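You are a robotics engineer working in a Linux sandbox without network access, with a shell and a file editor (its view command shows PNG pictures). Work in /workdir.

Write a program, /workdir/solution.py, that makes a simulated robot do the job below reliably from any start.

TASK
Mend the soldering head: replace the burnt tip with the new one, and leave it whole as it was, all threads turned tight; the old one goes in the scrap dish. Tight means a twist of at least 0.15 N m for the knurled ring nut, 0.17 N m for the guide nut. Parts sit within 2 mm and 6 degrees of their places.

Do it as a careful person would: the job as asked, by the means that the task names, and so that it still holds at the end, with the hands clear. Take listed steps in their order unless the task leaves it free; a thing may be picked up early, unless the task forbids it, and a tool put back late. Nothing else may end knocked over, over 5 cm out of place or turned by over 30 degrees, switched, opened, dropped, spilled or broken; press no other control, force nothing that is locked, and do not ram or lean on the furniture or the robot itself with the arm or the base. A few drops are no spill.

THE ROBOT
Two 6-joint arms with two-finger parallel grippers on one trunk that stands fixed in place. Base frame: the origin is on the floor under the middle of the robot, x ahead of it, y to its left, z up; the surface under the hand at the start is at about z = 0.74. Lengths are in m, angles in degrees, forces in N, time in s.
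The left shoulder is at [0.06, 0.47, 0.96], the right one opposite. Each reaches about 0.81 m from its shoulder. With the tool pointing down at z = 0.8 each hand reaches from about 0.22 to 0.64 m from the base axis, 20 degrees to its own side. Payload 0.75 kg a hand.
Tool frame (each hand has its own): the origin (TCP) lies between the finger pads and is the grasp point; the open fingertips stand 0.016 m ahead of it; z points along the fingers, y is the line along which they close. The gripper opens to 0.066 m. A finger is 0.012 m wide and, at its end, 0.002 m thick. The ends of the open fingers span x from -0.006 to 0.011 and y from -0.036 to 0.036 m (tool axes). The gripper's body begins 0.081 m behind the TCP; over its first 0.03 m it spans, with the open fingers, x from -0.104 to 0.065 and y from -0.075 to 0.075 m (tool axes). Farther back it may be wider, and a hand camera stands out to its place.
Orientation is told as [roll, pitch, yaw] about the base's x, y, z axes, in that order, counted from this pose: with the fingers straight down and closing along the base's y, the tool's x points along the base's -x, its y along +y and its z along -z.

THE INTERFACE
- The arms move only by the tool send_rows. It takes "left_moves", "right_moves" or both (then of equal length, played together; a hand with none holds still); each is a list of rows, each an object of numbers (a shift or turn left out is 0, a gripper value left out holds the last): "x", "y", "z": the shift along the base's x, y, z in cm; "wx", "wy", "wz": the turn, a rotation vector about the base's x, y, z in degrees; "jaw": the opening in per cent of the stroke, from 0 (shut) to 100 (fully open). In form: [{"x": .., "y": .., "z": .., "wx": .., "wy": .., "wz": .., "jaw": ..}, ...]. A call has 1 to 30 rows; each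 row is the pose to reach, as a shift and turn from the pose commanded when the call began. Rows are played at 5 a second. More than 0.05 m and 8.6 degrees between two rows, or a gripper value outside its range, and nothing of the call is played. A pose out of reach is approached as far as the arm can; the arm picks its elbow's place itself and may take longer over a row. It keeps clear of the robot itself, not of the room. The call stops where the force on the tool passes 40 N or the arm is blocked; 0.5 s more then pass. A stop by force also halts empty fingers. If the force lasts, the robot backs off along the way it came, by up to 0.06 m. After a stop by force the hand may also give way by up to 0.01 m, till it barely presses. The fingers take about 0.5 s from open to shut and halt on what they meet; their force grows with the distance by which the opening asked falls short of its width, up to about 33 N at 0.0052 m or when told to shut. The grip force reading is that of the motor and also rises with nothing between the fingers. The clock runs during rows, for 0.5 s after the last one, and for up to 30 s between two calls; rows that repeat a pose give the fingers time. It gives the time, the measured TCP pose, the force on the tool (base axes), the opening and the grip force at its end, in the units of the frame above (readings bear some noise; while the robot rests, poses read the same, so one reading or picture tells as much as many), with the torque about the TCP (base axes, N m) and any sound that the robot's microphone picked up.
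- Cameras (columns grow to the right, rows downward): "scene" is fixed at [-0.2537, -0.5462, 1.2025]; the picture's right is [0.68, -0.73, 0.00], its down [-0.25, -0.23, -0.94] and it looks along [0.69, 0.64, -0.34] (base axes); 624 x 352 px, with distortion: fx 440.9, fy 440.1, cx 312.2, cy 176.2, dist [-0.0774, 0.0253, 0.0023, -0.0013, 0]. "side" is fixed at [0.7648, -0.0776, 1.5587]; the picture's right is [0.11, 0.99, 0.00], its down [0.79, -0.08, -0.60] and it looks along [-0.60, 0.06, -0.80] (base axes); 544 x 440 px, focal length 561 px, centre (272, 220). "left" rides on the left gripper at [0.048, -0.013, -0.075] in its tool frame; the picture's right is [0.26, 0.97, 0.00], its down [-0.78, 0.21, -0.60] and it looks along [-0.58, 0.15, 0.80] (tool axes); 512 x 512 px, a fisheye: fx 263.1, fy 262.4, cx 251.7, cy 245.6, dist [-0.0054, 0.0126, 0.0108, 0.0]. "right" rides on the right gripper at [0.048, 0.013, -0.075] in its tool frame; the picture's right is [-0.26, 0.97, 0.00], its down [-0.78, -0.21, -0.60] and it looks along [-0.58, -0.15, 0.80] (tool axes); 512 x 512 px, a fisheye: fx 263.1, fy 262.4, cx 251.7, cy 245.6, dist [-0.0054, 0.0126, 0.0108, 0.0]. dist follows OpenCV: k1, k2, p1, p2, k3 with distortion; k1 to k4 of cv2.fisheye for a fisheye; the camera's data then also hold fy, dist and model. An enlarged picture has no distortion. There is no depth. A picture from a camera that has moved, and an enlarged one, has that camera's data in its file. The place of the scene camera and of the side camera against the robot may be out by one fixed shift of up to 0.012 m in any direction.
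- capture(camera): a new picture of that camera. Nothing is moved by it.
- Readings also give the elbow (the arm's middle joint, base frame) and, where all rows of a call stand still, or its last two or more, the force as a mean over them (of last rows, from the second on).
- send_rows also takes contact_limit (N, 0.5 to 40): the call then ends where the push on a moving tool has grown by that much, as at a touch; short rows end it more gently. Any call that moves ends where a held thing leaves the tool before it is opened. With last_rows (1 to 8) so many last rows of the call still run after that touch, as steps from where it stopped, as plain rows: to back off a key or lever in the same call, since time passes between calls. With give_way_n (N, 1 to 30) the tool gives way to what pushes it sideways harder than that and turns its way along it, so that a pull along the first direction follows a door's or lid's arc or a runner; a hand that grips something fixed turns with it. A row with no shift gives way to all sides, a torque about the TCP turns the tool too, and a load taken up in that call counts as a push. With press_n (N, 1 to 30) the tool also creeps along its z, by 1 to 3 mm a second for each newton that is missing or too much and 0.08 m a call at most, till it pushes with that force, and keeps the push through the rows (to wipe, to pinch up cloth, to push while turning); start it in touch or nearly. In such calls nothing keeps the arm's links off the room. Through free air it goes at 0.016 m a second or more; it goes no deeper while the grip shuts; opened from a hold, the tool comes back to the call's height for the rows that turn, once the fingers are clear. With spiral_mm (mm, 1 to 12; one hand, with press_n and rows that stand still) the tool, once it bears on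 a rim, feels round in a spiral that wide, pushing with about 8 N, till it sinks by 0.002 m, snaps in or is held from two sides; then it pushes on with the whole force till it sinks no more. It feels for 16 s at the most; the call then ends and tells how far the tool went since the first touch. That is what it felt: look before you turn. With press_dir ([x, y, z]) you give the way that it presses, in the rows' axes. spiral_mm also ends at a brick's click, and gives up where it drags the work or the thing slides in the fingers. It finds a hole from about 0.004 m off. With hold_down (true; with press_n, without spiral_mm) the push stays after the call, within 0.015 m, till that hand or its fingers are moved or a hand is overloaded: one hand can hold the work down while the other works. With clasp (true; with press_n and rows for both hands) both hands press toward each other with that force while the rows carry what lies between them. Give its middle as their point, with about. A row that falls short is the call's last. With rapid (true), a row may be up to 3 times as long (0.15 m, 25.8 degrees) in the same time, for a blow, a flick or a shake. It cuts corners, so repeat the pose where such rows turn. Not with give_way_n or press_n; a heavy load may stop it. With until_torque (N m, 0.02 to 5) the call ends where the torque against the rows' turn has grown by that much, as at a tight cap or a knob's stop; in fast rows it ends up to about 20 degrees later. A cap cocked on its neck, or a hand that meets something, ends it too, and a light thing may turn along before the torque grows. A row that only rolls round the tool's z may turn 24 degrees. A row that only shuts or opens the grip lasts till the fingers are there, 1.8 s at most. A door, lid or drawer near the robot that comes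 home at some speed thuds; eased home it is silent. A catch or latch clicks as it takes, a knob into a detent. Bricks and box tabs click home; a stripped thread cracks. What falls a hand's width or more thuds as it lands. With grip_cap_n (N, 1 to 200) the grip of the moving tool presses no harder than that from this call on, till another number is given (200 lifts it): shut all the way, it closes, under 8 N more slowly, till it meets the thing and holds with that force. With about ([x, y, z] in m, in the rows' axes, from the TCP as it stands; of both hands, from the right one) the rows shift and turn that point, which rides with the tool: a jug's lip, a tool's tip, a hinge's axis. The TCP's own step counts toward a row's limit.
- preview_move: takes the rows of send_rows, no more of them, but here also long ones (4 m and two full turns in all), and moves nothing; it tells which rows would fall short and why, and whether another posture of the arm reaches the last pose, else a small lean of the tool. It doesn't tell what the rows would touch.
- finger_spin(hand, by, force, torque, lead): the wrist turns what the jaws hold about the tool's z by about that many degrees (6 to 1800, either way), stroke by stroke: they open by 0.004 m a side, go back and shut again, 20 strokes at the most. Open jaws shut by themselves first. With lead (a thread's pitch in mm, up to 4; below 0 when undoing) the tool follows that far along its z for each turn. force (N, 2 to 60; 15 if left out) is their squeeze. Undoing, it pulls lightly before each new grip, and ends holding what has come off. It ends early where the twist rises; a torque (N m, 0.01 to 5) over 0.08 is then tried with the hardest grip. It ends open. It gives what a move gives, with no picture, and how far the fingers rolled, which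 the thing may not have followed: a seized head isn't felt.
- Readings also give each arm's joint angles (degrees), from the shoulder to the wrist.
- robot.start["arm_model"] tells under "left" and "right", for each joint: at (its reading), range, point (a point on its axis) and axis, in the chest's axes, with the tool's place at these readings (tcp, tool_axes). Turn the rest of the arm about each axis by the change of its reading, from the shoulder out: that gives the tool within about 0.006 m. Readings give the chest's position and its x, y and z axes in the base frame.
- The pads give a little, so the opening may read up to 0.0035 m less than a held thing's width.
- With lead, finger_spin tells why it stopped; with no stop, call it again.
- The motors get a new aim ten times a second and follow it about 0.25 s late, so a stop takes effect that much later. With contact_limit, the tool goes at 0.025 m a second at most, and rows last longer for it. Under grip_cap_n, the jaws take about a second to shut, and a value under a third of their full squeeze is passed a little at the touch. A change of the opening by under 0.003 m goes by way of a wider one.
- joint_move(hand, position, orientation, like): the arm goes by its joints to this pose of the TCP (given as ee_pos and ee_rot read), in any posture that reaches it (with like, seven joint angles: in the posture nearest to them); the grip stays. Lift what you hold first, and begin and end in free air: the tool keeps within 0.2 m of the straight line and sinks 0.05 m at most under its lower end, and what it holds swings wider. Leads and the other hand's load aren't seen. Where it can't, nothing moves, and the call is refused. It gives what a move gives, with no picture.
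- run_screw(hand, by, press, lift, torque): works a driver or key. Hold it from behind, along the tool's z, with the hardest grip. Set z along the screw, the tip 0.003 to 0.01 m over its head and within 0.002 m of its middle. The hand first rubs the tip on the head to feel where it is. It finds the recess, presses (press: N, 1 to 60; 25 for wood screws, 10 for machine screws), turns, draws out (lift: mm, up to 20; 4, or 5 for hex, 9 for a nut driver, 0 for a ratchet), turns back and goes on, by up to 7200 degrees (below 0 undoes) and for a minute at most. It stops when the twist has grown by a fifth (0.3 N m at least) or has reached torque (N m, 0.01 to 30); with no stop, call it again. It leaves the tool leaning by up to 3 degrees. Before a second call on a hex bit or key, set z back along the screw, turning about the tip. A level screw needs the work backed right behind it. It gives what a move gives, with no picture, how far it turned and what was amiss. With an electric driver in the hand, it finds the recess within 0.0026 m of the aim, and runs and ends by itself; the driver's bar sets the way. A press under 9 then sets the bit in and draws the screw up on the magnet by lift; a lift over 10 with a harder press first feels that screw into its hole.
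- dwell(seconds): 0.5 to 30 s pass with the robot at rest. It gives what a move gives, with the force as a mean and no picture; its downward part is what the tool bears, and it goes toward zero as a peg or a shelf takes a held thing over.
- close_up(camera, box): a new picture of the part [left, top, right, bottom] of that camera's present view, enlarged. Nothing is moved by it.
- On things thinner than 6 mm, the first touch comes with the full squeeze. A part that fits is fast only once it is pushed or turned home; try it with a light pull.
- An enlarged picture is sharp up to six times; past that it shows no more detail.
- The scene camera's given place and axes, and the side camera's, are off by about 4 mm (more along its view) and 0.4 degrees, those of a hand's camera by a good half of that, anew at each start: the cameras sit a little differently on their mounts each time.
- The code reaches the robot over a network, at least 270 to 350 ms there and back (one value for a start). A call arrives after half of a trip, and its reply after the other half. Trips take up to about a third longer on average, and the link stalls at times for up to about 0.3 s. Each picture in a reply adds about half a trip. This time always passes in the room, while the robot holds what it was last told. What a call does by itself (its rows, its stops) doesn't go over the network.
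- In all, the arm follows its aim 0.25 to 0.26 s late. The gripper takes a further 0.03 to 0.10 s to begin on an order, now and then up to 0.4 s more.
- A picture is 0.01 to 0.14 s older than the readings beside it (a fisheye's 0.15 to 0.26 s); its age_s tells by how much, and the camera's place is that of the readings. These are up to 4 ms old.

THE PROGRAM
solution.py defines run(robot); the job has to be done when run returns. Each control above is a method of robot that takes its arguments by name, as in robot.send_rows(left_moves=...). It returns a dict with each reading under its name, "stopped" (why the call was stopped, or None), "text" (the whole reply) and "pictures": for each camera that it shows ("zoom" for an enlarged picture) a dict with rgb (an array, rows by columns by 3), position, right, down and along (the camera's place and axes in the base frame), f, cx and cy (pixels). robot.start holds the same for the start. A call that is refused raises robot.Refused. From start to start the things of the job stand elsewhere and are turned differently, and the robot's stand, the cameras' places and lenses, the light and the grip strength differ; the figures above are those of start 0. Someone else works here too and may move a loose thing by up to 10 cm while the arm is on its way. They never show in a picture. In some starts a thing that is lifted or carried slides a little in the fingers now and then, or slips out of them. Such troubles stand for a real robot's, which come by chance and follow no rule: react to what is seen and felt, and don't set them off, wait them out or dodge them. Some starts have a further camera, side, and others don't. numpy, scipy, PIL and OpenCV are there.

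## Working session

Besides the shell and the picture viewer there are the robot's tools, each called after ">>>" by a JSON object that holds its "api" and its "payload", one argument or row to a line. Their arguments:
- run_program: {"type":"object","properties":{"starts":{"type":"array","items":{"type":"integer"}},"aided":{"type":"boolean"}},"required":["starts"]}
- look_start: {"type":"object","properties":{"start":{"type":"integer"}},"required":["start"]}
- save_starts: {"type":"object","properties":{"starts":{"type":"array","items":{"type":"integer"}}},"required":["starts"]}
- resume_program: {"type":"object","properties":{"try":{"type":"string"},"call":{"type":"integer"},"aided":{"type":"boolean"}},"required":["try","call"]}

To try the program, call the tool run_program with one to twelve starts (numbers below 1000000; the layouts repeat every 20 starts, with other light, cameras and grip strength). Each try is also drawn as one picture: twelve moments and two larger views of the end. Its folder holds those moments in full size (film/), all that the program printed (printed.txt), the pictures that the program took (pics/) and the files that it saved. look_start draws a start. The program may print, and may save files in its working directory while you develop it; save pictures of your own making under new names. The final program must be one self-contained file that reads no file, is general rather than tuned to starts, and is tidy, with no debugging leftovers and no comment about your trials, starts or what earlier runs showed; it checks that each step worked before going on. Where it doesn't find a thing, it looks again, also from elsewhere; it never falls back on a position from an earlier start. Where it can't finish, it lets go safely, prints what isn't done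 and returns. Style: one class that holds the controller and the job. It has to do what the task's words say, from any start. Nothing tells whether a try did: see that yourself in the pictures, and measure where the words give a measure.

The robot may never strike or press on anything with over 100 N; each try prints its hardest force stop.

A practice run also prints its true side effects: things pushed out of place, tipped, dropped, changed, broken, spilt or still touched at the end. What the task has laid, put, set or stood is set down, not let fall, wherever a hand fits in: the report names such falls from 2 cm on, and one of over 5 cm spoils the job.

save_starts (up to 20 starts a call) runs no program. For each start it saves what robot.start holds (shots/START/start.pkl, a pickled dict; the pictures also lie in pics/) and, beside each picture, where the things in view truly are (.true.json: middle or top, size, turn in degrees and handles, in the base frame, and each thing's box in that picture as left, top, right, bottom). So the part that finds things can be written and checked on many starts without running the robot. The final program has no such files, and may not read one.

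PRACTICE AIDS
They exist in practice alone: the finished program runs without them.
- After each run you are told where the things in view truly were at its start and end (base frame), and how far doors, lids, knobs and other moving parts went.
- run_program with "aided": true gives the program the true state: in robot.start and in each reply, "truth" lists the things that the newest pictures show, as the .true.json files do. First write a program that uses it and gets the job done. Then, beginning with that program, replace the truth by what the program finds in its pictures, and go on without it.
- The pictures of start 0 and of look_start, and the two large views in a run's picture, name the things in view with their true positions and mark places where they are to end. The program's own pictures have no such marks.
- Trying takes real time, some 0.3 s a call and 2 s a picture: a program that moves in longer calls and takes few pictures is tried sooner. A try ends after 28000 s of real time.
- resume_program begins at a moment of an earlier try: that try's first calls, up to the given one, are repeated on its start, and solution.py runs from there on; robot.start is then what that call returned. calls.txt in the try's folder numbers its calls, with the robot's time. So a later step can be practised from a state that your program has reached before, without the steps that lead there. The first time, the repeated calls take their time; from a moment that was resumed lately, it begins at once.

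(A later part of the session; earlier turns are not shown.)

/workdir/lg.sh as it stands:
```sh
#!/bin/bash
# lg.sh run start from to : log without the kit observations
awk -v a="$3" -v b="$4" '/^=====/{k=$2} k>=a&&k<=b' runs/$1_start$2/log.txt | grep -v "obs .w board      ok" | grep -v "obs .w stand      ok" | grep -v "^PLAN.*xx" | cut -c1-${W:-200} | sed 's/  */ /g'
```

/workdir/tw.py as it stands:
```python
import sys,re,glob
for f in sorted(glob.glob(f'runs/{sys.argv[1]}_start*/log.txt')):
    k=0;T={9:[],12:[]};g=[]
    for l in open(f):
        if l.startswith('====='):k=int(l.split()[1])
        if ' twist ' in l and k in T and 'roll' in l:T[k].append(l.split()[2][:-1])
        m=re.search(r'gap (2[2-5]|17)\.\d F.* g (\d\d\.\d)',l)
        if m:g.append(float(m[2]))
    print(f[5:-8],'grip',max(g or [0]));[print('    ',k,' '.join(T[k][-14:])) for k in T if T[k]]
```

```bash
cd /workdir; W=210 ./lg.sh 039 126 5 5 | head -40; echo; W=210 ./lg.sh 039 130 4 5 | grep -v "miss\|settle" | head -120
```

```text
===== 5 take off the sleeve and the ring nut
TAKES sleeve 14 0.1s
PLAN sleeve left lean 0 tool 0 side 0
 150 glide l tcp [ -2.33 -1.62 938.25] z [-0.41 0.19] hd -119.8 gap 34.0 F [ 2. -1.2 -0.6] M [-0.03 0.06 0. ] q [ 39. 18. 89. 2. 72. -81.] g 0.0
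 miss [ 0.52 -0.48 3.05]
 151 sweep l tcp [ -0.24 -4.02 941.14] z [-0.15 0.18] hd -44.7 gap 34.0 F [-0.4 1.4 -1. ] M [0.03 0. 0. ] q [40. 18. 88. 1. 72. -5.] g 0.1
 153 glide l tcp [ -0.16 -4.37 895.05] z [-0.06 0.14] hd -44.6 gap 26.3 F [-1.3 1.9 -1.1] M [-0.14 -0.12 0.03] q [40. 21. 93. 1. 65. -5.] g 0.1
 miss [ 0.37 -0.22 -0.05]
 155 obs lz sleeve ok ag 0.74 n 185 sur 1.4 [ 0.08 -0.1 0.61 0.03 0.14 0. ] 0.1s [ -1.83 -2.6 852.02] z [0. 0.] yaw -44.6 TRUE[155] [ -2. -2. 852.] yaw -89.0 tilt 0
 155 settle 1.5 calls 0 [ 0.57 -0.56 -3.04 -0.11 -0.06 -0.08] -> [ 0.57 -0.56 -3.04 -0.11 -0.06 -0.08]
 156 glide l tcp [ -0.24 -4.42 872.76] z [0. 0.05] hd -44.6 gap 26.3 F [ 0.7 -0.8 -1. ] M [ 0. -0.08 0.04] q [40. 23. 95. 1. 61. -5.] g 0.0
 miss [ 0.54 -0.3 0.27]
 157 settle 0.6 calls 1 [ 0.54 -0.3 0.27 -0.05 0. -0.08] -> [-0.34 -0.04 0.29 0.17 0.07 -0.07]
 158 gap l tcp [ 0.94 -4.44 873.03] z [ 0.21 -0.17] hd -44.7 gap 11.5 F [-2.1 1. -0.7] M [-0.12 -0.1 0.03] q [39. 23. 95. 2. 61. -5.] g 12.1
 159 glide l tcp [ 0.48 -4.13 892.46] z [0.17 0.22] hd -44.7 gap 11.5 F [ 2.5 -0.8 -1.8] M [ 0.05 0.09 -0.02] q [40. 22. 93. 1. 64. -5.] g 11.7
 miss [ 0.47 -0.38 2.57]
 160 glide l tcp [ 1.34 -4.29 946.42] z [0.14 0.07] hd -44.8 gap 11.5 F [ 2.5 -0.8 -0.7] M [0. 0.05 0.01] q [39. 18. 87. 1. 73. -5.] g 11.6
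 miss [-0.39 -0.18 1.61]
PLAN put board [-58. 194. 750.8] tilt 0 tool 0
 161 glide l tcp [ 0.4 -3.89 972.59] z [0.01 0.09] hd -44.7 gap 11.5 F [ 1.4 -2.4 -0.9] M [0.1 0.1 0.03] q [39. 17. 84. 1. 78. -5.] g 11.6
 miss [ 0.96 -0.41 0.74]
 162 sweep l tcp [-55.01 193.71 977.47] z [ 1.04 -0.07] hd -14.8 gap 11.5 F [-2.2 1.5 -1.7] M [-0.08 -0.14 0.05] q [ 17. -11. 118. 1. 70. 2.] g 11.4
 164 obs lz sleeve NO ag 0.38 n 251 sur 2.9 [-0.12 0.63 -1.62 -0.91 2.92 -0.23] 0.1s [-58.45 194.06 956.25] z [-0.69 0.05] yaw -14.9 TRUE[164] [-59. 194. 955.] yaw -59.0 tilt 2
 165 obs lz sleeve NO ag 0.38 n 251 sur 1.9 [-0.2 0.58 -1.84 -1.23 3.56 -0.37] 0.1s [-58.45 194.06 956.25] z [-0.69 0.05] yaw -14.9 TRUE[165] [-59. 194. 955.] yaw -59.0 tilt 2
 166 obs lz sleeve NO ag 0.38 n 250 sur 1.6 [-0.22 0.57 -1.84 -1.27 3.61 -0.39] 0.1s [-58.46 194.06 956.25] z [-0.69 0.05] yaw -14.9 TRUE[166] [-59. 194. 955.] yaw -59.0 tilt 2
!!!!! TROUBLE 166 Trouble('the sleeve is not seen in the fingers') ['bare_tip:1481', 'shelve:1477', 'carry:1464', 'put:1799', 'put:1422', 'look_at:1376', 'see_load:1369']
PLAN put board [-58. 194. 750.8] tilt 0 tool 0
 167 sweep l tcp [-54.24 193.26 975.23] z [ 0.82 -0.32] hd -15.2 gap 11.5 F [ 0.6 0.1 -1.7] M [ 0.01 -0.18 0. ] q [ 16. -10. 118. 2. 70. 1.] g 10.9
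 169 obs lz sleeve NO ag 0.39 n 250 sur 1.6 [-0.21 0.57 -1.89 -1.27 3.68 -0.4 ] 0.1s [-57.45 193.67 954.33] z [-0.57 0.28] yaw -15.1 TRUE[169] [-58. 194. 953.] yaw -59.0 tilt 2
 170 obs lz sleeve NO ag 0.39 n 250 sur 1.4 [-0.21 0.57 -1.86 -1.25 3.6 -0.45] 0.1s [-57.48 193.67 954.32] z [-0.56 0.28] yaw -15.1 TRUE[170] [-58. 194. 953.] yaw -59.0 tilt 2
 171 obs lz sleeve NO ag 0.39 n 250 sur 1.3 [-0.17 0.59 -1.92 -1.19 3.57 -0.36] 0.2s [-57.6 193.68 954.31] z [-0.54 0.28] yaw -15.1 TRUE[171] [-58. 194. 953.] yaw -59.0 tilt 2
!!!!! TROUBLE 171 Trouble('the sleeve is not seen in the fingers') ['bare_tip:1481', 'shelve:1477', 'carry:1464', 'put:1799', 'put:1422', 'look_at:1376', 'see_load:1369']
PLAN put board [-58. 194. 750.8] tilt 0 tool 0
 172 sweep l tcp [-54.96 193.94 973.58] z [ 0.31 -0.06] hd -15.2 gap 11.5 F [ 1.3 0.4 -0.8] M [-0.07 0.01 0.03] q [ 16. -10. 118. 2. 70. 1.] g 11.5
 174 obs lz sleeve NO ag 0.38 n 249 sur 1.3 [-0.22 0.58 -1.91 -1.23 3.67 -0.59] 0.2s [-58.39 194.36 952.5 ] z [-0.05 0.04] yaw -15.1 TRUE[174] [-59. 195. 952.] yaw -59.0 tilt 1
 175 obs lz sleeve NO ag 0.38 n 249 sur 1.2 [-0.23 0.56 -1.9 -1.26 3.72 -0.55] 0.2s [-58.38 194.36 952.61] z [-0.06 0.04] yaw -15.1 TRUE[175] [-59. 195. 952.] yaw -59.0 tilt 1
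 176 obs lz sleeve NO ag 0.38 n 249 sur 1.1 [-0.27 0.55 -1.9 -1.33 3.82 -0.6 ] 0.1s [-58.37 194.36 952.62] z [-0.06 0.04] yaw -15.1 TRUE[176] [-59. 195. 952.] yaw -59.0 tilt 1
!!!!! TROUBLE 176 Trouble('the sleeve is not seen in the fingers') ['bare_tip:1481', 'shelve:1477', 'carry:1464', 'put:1799', 'put:1422', 'look_at:1376', 'see_load:1369']
PLAN put board [-58. 194. 750.8] tilt 0 tool 0
 177 sweep l tcp [-54.67 193.81 973.72] z [ 0.49 -0.14] hd -15.2 gap 11.5 F [ 0.4 -1.4 -2.2] M [-0.07 -0.13 0.05] q [ 16. -10. 118. 2. 70. 1.] g 10.9

===== 4 unscrew the ring nut
PLAN turn ring nut left lean 0.0 hd 30
 109 glide l tcp [ 3.64 169.98 944.18] z [ 0.83 -0.89] hd -88.6 gap 32.6 F [-1.9 0.8 -1.8] M [-0.13 -0.08 0. ] q [ 36. 3. 109. 1. 65. -54.] g 0.0
 110 sweep l tcp [ -5.38 -4.36 939.53] z [-0.08 0.21] hd -145.9 gap 32.6 F [-0.4 0. -0.6] M [-0.06 0.04 0.01] q [ 54. 26. 77. 0. 76. -93.] g 0.0
 112 glide l tcp [ -5.3 -6.11 865.24] z [-0.08 0.03] hd -145.8 gap 34.4 F [ 1.4 -1.8 0. ] M [0.09 0.07 0.01] q [ 54. 31. 83. 1. 64. -93.] g 0.0
 114 obs lz ring nut NO ag 0.43 n 428 sur 2.3 [-0.04 0.08 1.05 0.11 0.12 0.01] 0.1s [ -4.97 -5.38 833. ] z [0. 0.] yaw 4.1 TRUE[114] [ -5. -5. 833.] yaw -86.0 tilt 0
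!!!!! TROUBLE 114 Trouble('the ring nut is not where it was') ['<lambda>:1638', 'unscrew:1560', 'reach_round:1310']
FIND 114 ring nut
 115 glide l tcp [ -4.85 -7.27 938.81] z [-0.24 0.05] hd -145.9 gap 34.4 F [-1.3 0.9 -1.2] M [-0.03 -0.1 -0.01] q [ 54. 26. 76. 1. 76. -93.] g 0.0
 116 sweep l tcp [ -4.75 -4.17 939.72] z [-0.17 0.19] hd -54.0 gap 34.4 F [ 3.2 -2.6 0.1] M [ 0.19 0.14 -0.04] q [54. 26. 77. 1. 76. -2.] g 0.1
 117 gap l tcp [ -4.35 -4.37 939.81] z [-0.03 0.17] hd -54.0 gap 65.9 F [-0.8 1.9 -2.2] M [-0.18 -0.04 0.02] q [54. 26. 77. 1. 76. -2.] g 0.1
 119 obs lz ring nut ok ag 0.72 n 309 sur 2.2 [ 0.14 0.15 -3.74 0.01 -0.09 0. ] 0.1s [ -4.97 -5.11 834.73] z [-0.08 -0.01] yaw 4.1 TRUE[119] [ -5. -5. 833.] yaw -86.0 tilt 0
FOUND 119 ring nut stand [ -4.97 -5.11 834.73] z [-0.08 -0.01] yaw 4.1 tilt 0 TRUE[119] [ -5. -5. 833.] yaw -86.0 tilt 0
PLAN turn ring nut left lean 0.0 hd 30
 120 sweep l tcp [ -4.96 -6.02 942.36] z [ 0.13 -0.13] hd -146.0 gap 65.9 F [ 3. -3.3 1.6] M [0.11 0.11 0.02] q [ 54. 26. 77. 1. 76. -93.] g 0.1
 122 glide l tcp [ -5.73 -4.45 866.78] z [0. 0.13] hd -146.0 gap 34.0 F [-2. 3. -1.2] M [-0.16 -0.09 0.04] q [ 54. 30. 84. 0. 64. -93.] g 0.2
 124 obs lz ring nut NO ag 0.44 n 427 sur 3.1 [ 0.34 -0.04 0.06 0.14 1.36 0. ] 0.1s [ -4.96 -5.15 834.73] z [-0.07 -0.02] yaw 4.1 TRUE[124] [ -5. -5. 833.] yaw -86.0 tilt 0
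!!!!! TROUBLE 124 Trouble('the ring nut is not where it was') ['<lambda>:1638', 'unscrew:1560', 'reach_round:1310']
FIND 124 ring nut
 125 glide l tcp [ -5.48 -4.85 942.27] z [ 0.06 -0.05] hd -146.2 gap 34.0 F [-1.8 2.4 -1.7] M [-0.2 -0.05 -0.02] q [ 54. 25. 77. 1. 76. -94.] g 0.2
 126 sweep l tcp [ -4.78 -5.45 940.8 ] z [-0.05 0.22] hd -54.0 gap 34.0 F [-1.3 1.2 -1.8] M [-0.12 -0.04 0.01] q [54. 26. 76. 1. 76. -1.] g 0.1
 127 gap l tcp [ -4.58 -5.46 941. ] z [-0.05 0.22] hd -54.0 gap 65.9 F [-0.3 0.7 -1.9] M [-0.14 -0.07 -0.01] q [54. 26. 76. 1. 76. -1.] g 0.1
 129 obs lz ring nut ok ag 0.72 n 307 sur 2.2 [-0.11 0.13 -3.8 0.03 -0.17 -0.01] 0.1s [ -5.15 -5.18 834.66] z [-0.16 -0.04] yaw 4.1 TRUE[129] [ -5. -5. 833.] yaw -86.0 tilt 0
FOUND 129 ring nut stand [ -5.15 -5.18 834.66] z [-0.16 -0.04] yaw 4.1 tilt 0 TRUE[129] [ -5. -5. 833.] yaw -86.0 tilt 0
PLAN turn ring nut left lean 0.0 hd 30
 130 sweep l tcp [ -4.62 -5.65 942.3 ] z [ 0.14 -0.07] hd -145.9 gap 65.9 F [-0.2 1.3 -0.9] M [-0.02 0.03 0.03] q [ 54. 26. 77. 0. 76. -93.] g 0.1
 132 glide l tcp [ -4.26 -5.77 866.29] z [0.01 0.05] hd -146.0 gap 34.0 F [-1. 1.6 -0.8] M [0.07 0. 0.02] q [ 54. 31. 84. 0. 64. -93.] g 0.1
 134 obs lz ring nut NO ag 0.42 n 429 sur 1.5 [ 0.45 0.01 0.09 0.04 0.3 -0.01] 0.1s [ -5.14 -5.22 834.65] z [-0.16 -0.05] yaw 4.2 TRUE[134] [ -5. -5. 833.] yaw -86.0 tilt 0
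!!!!! TROUBLE 134 Trouble('the ring nut is not where it was') ['<lambda>:1638', 'unscrew:1560', 'reach_round:1310']
FIND 134 ring nut
 135 glide l tcp [ -5.04 -6.18 941.66] z [ 0.06 -0.09] hd -145.8 gap 34.0 F [-1.4 2.3 -0.2] M [-0.1 -0.09 -0.01] q [ 54. 26. 77. 1. 76. -93.] g 0.1
 136 sweep l tcp [ -5.95 -3.87 941.1 ] z [-0.27 0.15] hd -53.9 gap 34.0 F [-0.7 1.7 -2. ] M [0.09 0.16 0.01] q [54. 26. 77. 1. 76. -1.] g 0.1
 137 gap l tcp [ -5.45 -3.98 941.39] z [-0.14 0.13] hd -54.1 gap 65.9 F [-1. 1.2 -1.3] M [0.14 0.12 0.04] q [54. 26. 77. 1. 76. -2.] g 0.0
 139 obs lz ring nut ok ag 0.75 n 309 sur 2.3 [-0.13 -0.06 -3.94 0.12 -0.16 0.01] 0.1s [ -5.13 -5.36 834.59] z [-0.14 -0.13] yaw 4.2 TRUE[139] [ -5. -5. 833.] yaw -86.0 tilt 0
FOUND 139 ring nut stand [ -5.13 -5.36 834.59] z [-0.14 -0.13] yaw 4.2 tilt 0 TRUE[139] [ -5. -5. 833.] yaw -86.0 tilt 0
PLAN turn ring nut left lean 0.0 hd 30
 140 sweep l tcp [ -4. -6.22 942.09] z [ 0.1 -0.06] hd -146.1 gap 65.9 F [ 3. -2.9 -0.1] M [ 0.22 0.05 -0.01] q [ 54. 26. 76. 0. 76. -94.] g 0.0
 142 glide l tcp [ -4.56 -4.79 865.84] z [0.1 0. ] hd -145.7 gap 34.0 F [ 1.8 -0.9 -0.7] M [-0.01 0.01 -0.01] q [ 54. 30. 84. 0. 64. -93.] g 0.0
 144 obs lz ring nut ok ag 0.50 n 427 sur 1.5 [ 0.09 -0.29 -1.22 0.3 0.23 -0. ] 0.1s [ -4.94 -5.53 833.69] z [-0.01 -0.29] yaw 4.2 TRUE[144] [ -5. -5. 833.] yaw -86.0 tilt 0
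 145 glide l tcp [ -4.34 -5.46 844.69] z [ 0.07 -0.01] hd -145.7 gap 34.0 F [-3. 4.5 -1.1] M [-0.18 -0.06 0.01] q [ 54. 32. 85. 1. 61. -93.] g 0.1
 151 obs lz ring nut ok ag 0.59 n 436 sur 0.6 [-0.12 0.07 -0.17 0.05 0.09 0.01] 0.1s [ -5.07 -5.69 834.66] z [ 0.04 -0.31] yaw 4.2 TRUE[151] [ -5. -5. 834.] yaw 137.0 tilt 0
 160 obs lz ring nut ok ag 0.56 n 438 sur 0.5 [-0.07 -0.06 -0.26 0.08 0.13 0. ] 0.1s [ -4.97 -5.67 835.64] z [ 0.09 -0.33] yaw 4.3 TRUE[160] [ -5. -5. 835.] yaw -43.0 tilt 0
 166 obs lz ring nut ok ag 0.58 n 439 sur 0.2 [-0.02 0.03 -0.15 0.02 0. 0.01] 0.1s [ -5.03 -5.58 836.58] z [ 0.1 -0.34] yaw 4.3 TRUE[166] [ -5. -5. 836.] yaw 138.0 tilt 0
 172 obs lz ring nut ok ag 0.58 n 438 sur 0.9 [-0.08 0.08 -0.33 -0.12 -0.09 -0.02] 0.1s [ -5.07 -5.61 836.74] z [ 0.1 -0.31] yaw 4.3 TRUE[172] [ -5. -5. 837.] yaw -40.0 tilt 0
 175 obs lz ring nut ok ag 0.58 n 443 sur 0.4 [ 0. 0.05 0.02 -0.09 -0.05 -0. ] 0.1s [ -5.02 -5.61 837.12] z [ 0.1 -0.3] yaw 4.3 TRUE[175] [ -5. -5. 837.] yaw 139.0 tilt 0
MARK 5 176 t 395.3 wall 07:11:31
===== 5 take off the sleeve and the ring nut
TAKES sleeve 20 0.1s
PLAN sleeve left lean 0 tool 0 side 0
 177 glide l tcp [ -5.45 -4.88 942.64] z [-0.18 -0.15] hd -145.7 gap 33.7 F [-1. 1.3 -1.1] M [-0.06 0. -0.01] q [ 54. 25. 77. 1. 76. -93.] g 0.1
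 178 sweep l tcp [ -4.03 -8.29 941.18] z [-0.17 0.21] hd -55.8 gap 33.7 F [-0.7 0.9 -0.5] M [-0.05 -0.08 0.02] q [54. 26. 76. 1. 77. -3.] g 0.0
 180 glide l tcp [ -3.32 -8.58 896.12] z [ 0.03 -0.06] hd -55.7 gap 25.9 F [ 2.2 -3.4 0. ] M [ 0.08 0.15 -0.02] q [54. 29. 81. 1. 69. -3.] g 0.1
 182 obs lz sleeve ok ag 0.69 n 170 sur 2.2 [ 0.2 0.38 0.62 -0.14 0.16 -0.01] 0.1s [ -4.59 -5.62 852.03] z [0. 0.] yaw -55.8 TRUE[182] [ -4. -5. 852.] yaw -84.0 tilt 0
 183 glide l tcp [ -3.41 -8.27 872.89] z [0.06 0.04] hd -55.7 gap 25.9 F [ 1. -0.6 0.1] M [ 0.07 0.08 -0.01] q [54. 31. 82. 0. 65. -3.] g 0.2
 184 gap l tcp [ -3.41 -8.47 873.09] z [0.06 0.04] hd -55.8 gap 11.5 F [-1.7 1. 0.4] M [-0.1 -0.01 0.01] q [54. 31. 82. 0. 65. -3.] g 12.5
 185 glide l tcp [ -4.45 -6.37 881.03] z [-0.77 1.17] hd -55.7 gap 11.5 F [ 2.8 -3. -10.4] M [-0.04 -0.06 0. ] q [54. 30. 81. 0. 68. -3.] g 8.6
 186 glide l tcp [ -3.09 -8.67 874.69] z [0.15 0.1 ] hd -55.6 gap 11.5 F [ 1.6 -2.6 2.7] M [0.21 0.12 0. ] q [54. 30. 82. 0. 66. -3.] g 9.2
 187 gap l tcp [ -2.51 -9.48 874.55] z [ 0.37 -0.24] hd -55.6 gap 26.6 F [ 0.5 0.5 -2. ] M [-0.15 -0.02 0. ] q [54. 30. 82. 0. 65. -3.] g 0.1
PLAN turn ring nut left lean 0.0 hd 30
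 188 glide l tcp [ -1.4 -10.7 946.29] z [ 0.52 -0.61] hd -55.6 gap 26.6 F [ 2.3 -3.7 0.5] M [0.09 0.12 0.03] q [54. 26. 75. 0. 76. -3.] g 0.0
 189 sweep l tcp [ -4.19 -5.67 945.61] z [ 0.5 -0.39] hd -145.6 gap 26.6 F [-0.1 -0.6 -0.1] M [-0.14 -0.03 0. ] q [ 54. 25. 77. 0. 76. -93.] g 0.1
 191 glide l tcp [ -4.79 -5.63 868.3 ] z [ 0.11 -0.09] hd -145.7 gap 34.4 F [-0.8 1.5 0.3] M [0.02 0.11 0.01] q [ 54. 30. 84. 0. 64. -93.] g 0.0
 193 obs lz ring nut ok ag 0.57 n 423 sur 1.0 [-0.28 -0.46 -0.4 -0.09 0.63 -0. ] 0.1s [ -5.01 -5.53 837.35] z [ 0.42 -0.43] yaw -55.8 TRUE[193] [ -5. -5. 837.] yaw 134.0 tilt 0
 195 glide l tcp [ -4.12 -5.56 843.05] z [0.12 0.08] hd -145.9 gap 34.4 F [ 2.8 -1.7 -0.7] M [0.01 0.06 0.03] q [ 54. 33. 85. 0. 61. -93.] g 0.1
 201 obs lz ring nut ok ag 0.58 n 438 sur 1.4 [ 0.34 0.02 -0.07 0.12 -0.18 -0.01] 0.1s [ -4.8 -5.81 837.48] z [ 0.33 -0.38] yaw -55.6 TRUE[201] [ -4. -6. 837.] yaw -5.0 tilt 0
 207 obs lz ring nut ok ag 0.59 n 439 sur 0.6 [ 0.03 0.06 -0.09 0.07 -0.18 -0.01] 0.1s [ -4.82 -5.83 837.36] z [ 0.28 -0.33] yaw -55.6 TRUE[207] [ -4. -5. 837.] yaw 174.0 tilt 0
!!!!! TROUBLE 208 Trouble('the sleeve was stuck') ['bare_tip:1481', 'shelve:1477', 'carry:1455', 'take:1797', 'take:1344']
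TAKES sleeve 20 0.1s
PLAN sleeve left lean 0 tool 0 side -0
 209 glide l tcp [ -5.44 -6.31 943.21] z [-0.11 -0.3 ] hd -145.9 gap 33.7 F [-0.1 -0.7 -0.4] M [-0.04 0.04 -0.03] q [ 54. 25. 77. 1. 76. -93.] g 0.0
 210 sweep l tcp [ -2.83 -7.33 941.51] z [-0.37 0.48] hd -55.7 gap 33.7 F [-1.4 2.2 -2.2] M [-0.1 -0.15 -0.03] q [54. 27. 75. 1. 77. -3.] g 0.1
 212 glide l tcp [ -2.05 -8.35 896.2 ] z [-0.05 0.24] hd -55.6 gap 25.9 F [ 2.5 -2.7 -0.1] M [0.12 0.14 0.04] q [54. 29. 80. 0. 69. -3.] g 0.0
 214 obs lz sleeve ok ag 0.71 n 183 sur 1.0 [-0.32 0.03 0.7 -0.07 -0.15 0. ] 0.1s [ -4.61 -5.72 852.09] z [ 0.25 -0.12] yaw -55.7 TRUE[214] [ -5. -5. 852.] yaw -90.0 tilt 0
 215 glide l tcp [ -2.89 -8.7 872.62] z [-0.21 0.02] hd -55.6 gap 25.9 F [ 0.6 -2. -0.4] M [ 0.01 0.02 -0.02] q [54. 31. 82. 1. 65. -3.] g 0.0
 216 gap l tcp [ -2.49 -8.4 872.82] z [-0.13 0.08] hd -55.7 gap 11.5 F [ 0.6 -2.2 0.5] M [-0.01 0.04 0.01] q [54. 31. 82. 1. 66. -3.] g 13.4
!!!!! TROUBLE 217 Trouble('the sleeve left the fingers') ['bare_tip:1481', 'shelve:1477', 'carry:1455', 'take:1797', 'take:1336', 'glide:1778', 'glide:867', 'follow:1782', 'follow:850', 'send:1786', 'send:832',
FIND 217 sleeve
 STOP 218 send_rows stopped in row 6 (left hand): the held thing left the tool; the commanded pose is now the measured one
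!!!!! TROUBLE 218 Trouble('the left arm was stopped in row 6 (left hand): the held thing left the tool; the commanded pose is now the measured one')
FIND 218 sleeve
 220 sweep l tcp [ -3.96 -7.5 941.7 ] z [ 0.04 -0.06] hd -54.4 gap 0.0 F [ 1.1 -1.1 -0.1] M [-0.09 -0.02 0.04] q [54. 26. 76. 0. 76. -2.] g 24.9
 221 gap l tcp [ -4.17 -7.6 941.79] z [-0.04 -0.11] hd -54.3 gap 65.9 F [ 1.6 -2.2 -0.9] M [-0.06 0.03 0.01] q [54. 26. 76. 1. 76. -2.] g 0.0
 223 obs lz sleeve ok ag 0.66 n 170 sur 0.4 [-0.18 -0.02 0.11 0.56 0.59 0. ] 0.1s [ -4.82 -5.69 852.05] z [ 0.63 -0.51] yaw 4.3 TRUE[223] [ -4. -5. 852.] yaw -93.0 tilt 0
FOUND 223 sleeve stand [ -4.82 -5.69 852.05] z [ 0.63 -0.51] yaw 4.3 tilt 1 TRUE[223] [ -4. -5. 852.] yaw -93.0 tilt 0
TAKES sleeve 20 0.1s
PLAN sleeve left lean 0 tool 1 side -0
 224 sweep l tcp [ -3.09 -7.35 941.38] z [-0.72 0.59] hd -40.7 gap 65.9 F [-1.1 1.4 -2.1] M [-0.1 -0.05 0.01] q [54. 27. 75. 1. 77. 12.] g 0.1
 226 glide l tcp [ -2.34 -7.89 894.74] z [-0.63 0.73] hd -40.7 gap 25.9 F [-2.2 3. -1. ] M [-0.18 -0.07 -0.01] q [54. 29. 80. 1. 70. 12.] g 0.2
 228 obs lz sleeve ok ag 0.69 n 188 sur 1.4 [ 0.15 0.19 0.68 -0.18 -0.37 -0. ] 0.1s [ -4.73 -5.72 852.6 ] z [ 0.37 -0.16] yaw -40.7 TRUE[228] [ -4. -5. 852.] yaw -93.0 tilt 0
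 229 glide l tcp [ -2.13 -8.75 873.68] z [-0.47 0.11] hd -40.8 gap 25.9 F [ 2.7 -3.1 -0.8] M [0.13 0.17 0.03] q [54. 31. 82. 1. 66. 11.] g 0.1
 233 gap l tcp [ -1.93 -8.05 873.37] z [-0.32 0.12] hd -40.7 gap 11.8 F [-2. 2.5 -0.3] M [-0.17 -0.04 0.04] q [54. 31. 82. 1. 66. 12.] g 12.0
 234 glide l tcp [ -2.26 -7.38 896.82] z [-0.24 0.06] hd -40.8 gap 11.8 F [-0.6 2.7 -0.7] M [0.01 0.07 0.03] q [54. 29. 80. 1. 69. 12.] g 12.0
 235 glide l tcp [ -2.1 -7.99 948.08] z [-0.38 0.21] hd -40.8 gap 11.8 F [-1.3 2.9 -2.6] M [-0.14 -0.06 0.01] q [54. 26. 74. 1. 78. 12.] g 11.4
PLAN put board [-58. 194. 750.8] tilt 0 tool 0
 236 glide l tcp [ -2.02 -8.45 971.95] z [-0.3 0.14] hd -40.9 gap 11.8 F [ 2.5 -2.7 -0.8] M [-0.07 0. -0.01] q [54. 25. 71. 1. 82. 12.] g 12.0
 237 sweep l tcp [-55.91 191.2 975.05] z [ 0.7 -0.6] hd -45.1 gap 11.8 F [-0.8 0.8 -1.1] M [ 0. -0.06 0. ] q [ 39. -10. 118. 0. 69. -7.] g 11.6
 239 obs lz sleeve ok ag 0.72 n 252 sur 1.1 [ 0.22 -0.18 -0.67 -0.68 -1.58 0.02] 0.1s [-57.61 193.89 953.45] z [-1.41 2.01] yaw -45.0 TRUE[239] [-58. 194. 953.] yaw -97.0 tilt 4
 240 glide l tcp [-55.73 190.48 810.07] z [-0.73 1.43] hd -45.2 gap 11.8 F [ 1. 0.1 -1.5] M [ 0.11 0.07 -0.05] q [ 40. 11. 130. -0. 38. -6.] g 11.8
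 241 obs lw stand NO ag 0.00 n 0 sur 0.0 [-0. 0. -0. 0. 0. 0.] 0.0s
 242 obs lz sleeve ok ag 0.73 n 256 sur 0.9 [ 0.19 0.11 0.26 0.23 -0.84 -0.03] 0.1s [-58.68 193.19 788.8 ] z [-0.64 0.56] yaw -45.3 TRUE[242] [-58. 193. 788.] yaw -97.0 tilt 1
 245 glide l tcp [-53.65 190.23 790.39] z [-1.16 1.73] hd -44.8 gap 11.8 F [-0.2 0.2 3.6] M [ 0.2 0.17 -0.08] q [ 40. 15. 130. -0. 35. -6.] g 12.1
 246 gap l tcp [-53.66 189.82 790.39] z [-1.24 1.66] hd -44.8 gap 25.5 F [-1.3 0.4 -0.2] M [ 0.05 0.05 -0.04] q [ 40. 15. 130. -0. 35. -6.] g 0.1
 247 glide l tcp [-50.26 186.79 827.23] z [-0.78 1.41] hd -44.5 gap 25.5 F [ 2.6 -1.7 -0.4] M [ 0.02 0.11 -0.01] q [ 40. 9. 128. -0. 42. -5.] g 0.0
 249 obs lz sleeve ok ag 0.77 n 224 sur 0.7 [-0.2 -0.01 0.63 0.03 0.01 0. ] 0.1s [-56.37 193.02 769. ] z [-0.02 -0.01] yaw -44.8 TRUE[249] [-56. 193. 769.] yaw -96.0 tilt 0
 250 obs lz ring nut ok ag 0.72 n 394 sur 1.6 [-0.46 -0.07 0.04 -0.51 -0.47 0.01] 0.1s [-56.64 193.21 758.91] z [0.02 0.53] yaw -44.8 TRUE[250] [-57. 193. 759.] yaw 167.0 tilt 0
 252 obs lz burnt tip NO ag 0.20 n 24 sur 0.4 [-0.15 0.06 -0.15 0.06 -0.1 -0. ] 0.1s [-56.41 193.05 781.05] z [0.08 0.08] yaw -44.8 TRUE[252] [ -4. -5. 862.] yaw -87.0 tilt 0
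MARK 6 253 t 531.7 wall 07:14:59
```

```bash
cd /workdir; W=210 ./lg.sh 039 135 2 2 | grep -v "miss\|settle" | head -40; python tw.py 039
```

```text
===== 2 take off the guide nut
TAKES guide nut 17 0.2s
PLAN guide nut left lean 0 tool 0 side 0
 66 glide l tcp [ -7.52 -72.82 939.83] z [-0.31 0.01] hd -128.2 gap 31.5 F [ 4.7 -5.3 1.2] M [0.09 0.07 0. ] q [ 46. 28. 73. 0. 81. -83.] g 0.1
 67 sweep l tcp [ -8.83 -72.53 941.57] z [ 0.07 -0.01] hd -48.0 gap 31.5 F [ 0.7 0.4 -0.3] M [-0.06 -0.04 0.02] q [46. 28. 74. 0. 81. -2.] g 0.0
 69 glide l tcp [ -8.88 -72.37 902.04] z [ 0.02 -0.1 ] hd -48.0 gap 31.5 F [ 0.9 0.3 -0.4] M [-0.01 0.06 0.03] q [46. 30. 78. 0. 74. -3.] g 0.1
 71 obs lz guide nut ok ag 0.60 n 451 sur 1.6 [ 0.13 -0.33 0.57 -0.04 0.12 -0.01] 0.1s [ -8.3 -72.47 871.15] z [0. 0.] yaw -48.0 TRUE[71] [ -8. -72. 871.] yaw 60.0 tilt 0
 72 glide l tcp [ -8.1 -72.36 885.47] z [0.05 0.07] hd -48.0 gap 31.5 F [-0.7 0.1 -0.8] M [0.01 0.08 0.02] q [46. 31. 79. 0. 72. -2.] g 0.1
 73 gap l tcp [ -7.9 -72.26 885.58] z [ 0.12 -0.01] hd -48.0 gap 22.8 F [-1. 0.4 -0.3] M [-0.08 -0.02 0. ] q [46. 31. 79. 0. 72. -2.] g 32.5
 74 glide l tcp [ -8.55 -71.38 906.97] z [ 0.12 -0.01] hd -48.0 gap 22.8 F [ 1. -0.8 -0.7] M [-0.06 0.01 -0.01] q [46. 29. 78. 0. 75. -3.] g 32.5
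PLAN put board [-60. 145. 750.8] tilt 0 tool 0
 75 glide l tcp [ -9.06 -71.45 954.73] z [ 0.19 -0.08] hd -48.0 gap 22.8 F [ 1.4 -1.7 -0.6] M [ 0.06 0.13 -0.04] q [46. 27. 72. 0. 83. -2.] g 32.8
 76 sweep l tcp [-59.62 145.55 958.75] z [ 0.98 -0.26] hd -30.1 gap 22.8 F [ 2.2 0.5 -0.4] M [-0.01 0.02 0.01] q [ 25. -5. 116. -0. 70. -5.] g 32.9
 78 obs lz guide nut NO ag 0.42 n 391 sur 2.4 [-0.22 0.44 0.37 -0.69 3.95 -0.15] 0.1s [-61.44 144.85 944.94] z [-0.73 0.28] yaw -30.1 TRUE[78] [-61. 145. 944.] yaw 77.0 tilt 1
 79 obs lz guide nut NO ag 0.42 n 392 sur 1.1 [-0.21 0.44 0.34 -0.47 4.05 -0.24] 0.2s [-61.44 144.85 944.94] z [-0.73 0.28] yaw -30.1 TRUE[79] [-61. 145. 944.] yaw 77.0 tilt 1
 80 obs lz guide nut NO ag 0.44 n 396 sur 1.5 [ 0.04 0.44 -0.09 2.6 3.34 0.05] 0.2s [-61.44 144.85 944.94] z [-0.73 0.28] yaw -30.1 TRUE[80] [-61. 145. 944.] yaw 77.0 tilt 1
!!!!! TROUBLE 80 Trouble('the guide nut is not seen in the fingers') ['<lambda>:1636', 'shelve:1477', 'carry:1464', 'put:1799', 'put:1422', 'look_at:1376', 'see_load:1369']
PLAN put board [-60. 145. 750.8] tilt 0 tool 0
 81 sweep l tcp [-60.54 145.4 957.14] z [ 0.48 -0.11] hd -29.9 gap 22.8 F [-0.5 0.8 -1.6] M [-0.07 -0.12 0.03] q [ 25. -5. 116. -0. 70. -5.] g 32.9
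 83 obs lz guide nut NO ag 0.45 n 395 sur 1.5 [ 0.15 0.43 -0.25 2.65 2.83 0.51] 0.2s [-60.98 145. 943.31] z [-0.41 0.14] yaw -29.9 TRUE[83] [-60. 145. 942.] yaw 78.0 tilt 1
 84 obs lz guide nut ok ag 0.64 n 389 sur 0.8 [ 0.24 0.5 -0.4 0.09 -0.31 0.43] 0.2s [-60.44 145.21 943.05] z [-0.73 0.21] yaw -29.5 TRUE[84] [-60. 145. 942.] yaw 78.0 tilt 1
 85 glide l tcp [-59.71 145.24 782.13] z [-0.27 0.3 ] hd -30.2 gap 22.8 F [-0.5 1.1 -1.3] M [-0.08 -0.16 0.07] q [ 25. 17. 128. -0. 37. -5.] g 32.9
 87 obs lz guide nut ok ag 0.70 n 387 sur 0.5 [ 0.04 -0.02 -0.09 -0.13 0.31 0.3 ] 0.1s [-61.05 144.7 768.15] z [ 0.44 -0.24] yaw -29.6 TRUE[87] [-61. 145. 768.] yaw 77.0 tilt 0
 89 glide l tcp [-59.37 144.67 772.54] z [ 0.36 -0. ] hd -30.7 gap 22.8 F [-3.5 1. 5.2] M [-0.05 -0.04 -0.01] q [ 25. 19. 129. -0. 34. -6.] g 33.4
 90 gap l tcp [-59.37 144.67 772.64] z [ 0.36 -0. ] hd -30.7 gap 31.7 F [ 1.3 -0.4 -0.1] M [0.07 0.14 0.01] q [ 25. 19. 129. -0. 34. -6.] g 0.0
 91 glide l tcp [-57.69 143.78 809.62] z [ 0.53 -0.11] hd -30.7 gap 31.7 F [ 0.1 0. -0.6] M [ 0. -0.01 -0.02] q [ 25. 12. 128. -0. 41. -6.] g 0.1
 93 obs lz guide nut ok ag 0.72 n 432 sur 0.9 [-0.35 -0.32 0.61 -0.03 0.22 0.02] 0.1s [-59.44 144.44 758.01] z [ 0.15 -0.06] yaw -30.0 TRUE[93] [-60. 144. 758.] yaw 77.0 tilt 0
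MARK 3 94 t 210.3 wall 07:08:35
039_start122 grip 33.5
     9 0.03 0.05 0.20 0.27 0.31
     12 0.00 0.02 0.00 0.01 0.01 0.18 0.21 0.20 0.14 0.07 0.18 0.24 0.31 0.30
039_start123 grip 33.8
     9 0.04 0.06 0.09 0.23 0.12 0.27 0.23 0.31
     12 0.03 0.04 0.07 0.02 0.07 0.03 0.18 0.10 0.20 0.29 0.29
039_start126 grip 33.4
039_start128 grip 33.5
     9 0.06 0.06 0.04 0.14 0.11 0.33 0.06 0.01 0.06 0.49
     12 0.05 0.07 0.05 0.01 0.00 0.00 0.15 0.22 0.29 0.34
039_start130 grip 33.7
     9 0.06 0.03 0.11 -0.00 0.15 0.22 0.28 0.29 0.25 0.36
     12 0.03 0.02 0.04 0.02 0.03 0.01 0.01 0.32 0.40
039_start134 grip 34.0
     9 0.08 0.01 0.01 0.11 0.25 0.51
     12 -0.00 0.06 0.05 0.04 0.06 0.03 0.32 0.28
039_start135 grip 33.6
     9 0.05 0.04 0.05 0.26 0.37
     12 0.08 0.08 0.04 0.06 0.04 0.07 0.21 0.25 0.27 0.17 0.14 0.10 0.21 0.33
039_start137 grip 33.7
     9 0.05 0.02 0.03 0.25 0.13 0.03 0.25 0.29 0.30
     12 0.01 0.06 0.03 0.04 0.16 0.17 0.22 0.25 0.22 0.14 0.05 0.22 0.29 0.33
039_start139 grip 33.5
     9 0.05 0.05 0.28 0.28 0.36
     12 0.09 0.05 0.16 0.19 0.21 0.27 0.24 0.25 0.07 0.16 0.20 0.24 0.31 0.31
039_start141 grip 33.8
     9 0.06 0.06 0.27 0.31 0.31
     12 0.01 0.03 0.03 0.01 0.09 0.15 0.16 0.14 0.06 0.17 0.25 0.24 0.29 0.40
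039_start151 grip 33.6
     9 0.00 0.04 0.07 0.28 0.30
     12 0.02 0.06 0.05 0.08 0.20 0.22 0.26 0.25 0.18 0.14 0.06 0.21 0.28 0.39
039_start171 grip 33.8
     9 0.02 0.05 0.27 0.30 0.31
     12 0.06 0.06 0.07 0.04 0.07 0.16 0.10 0.14 0.20 0.17 0.25 0.27 0.33
```

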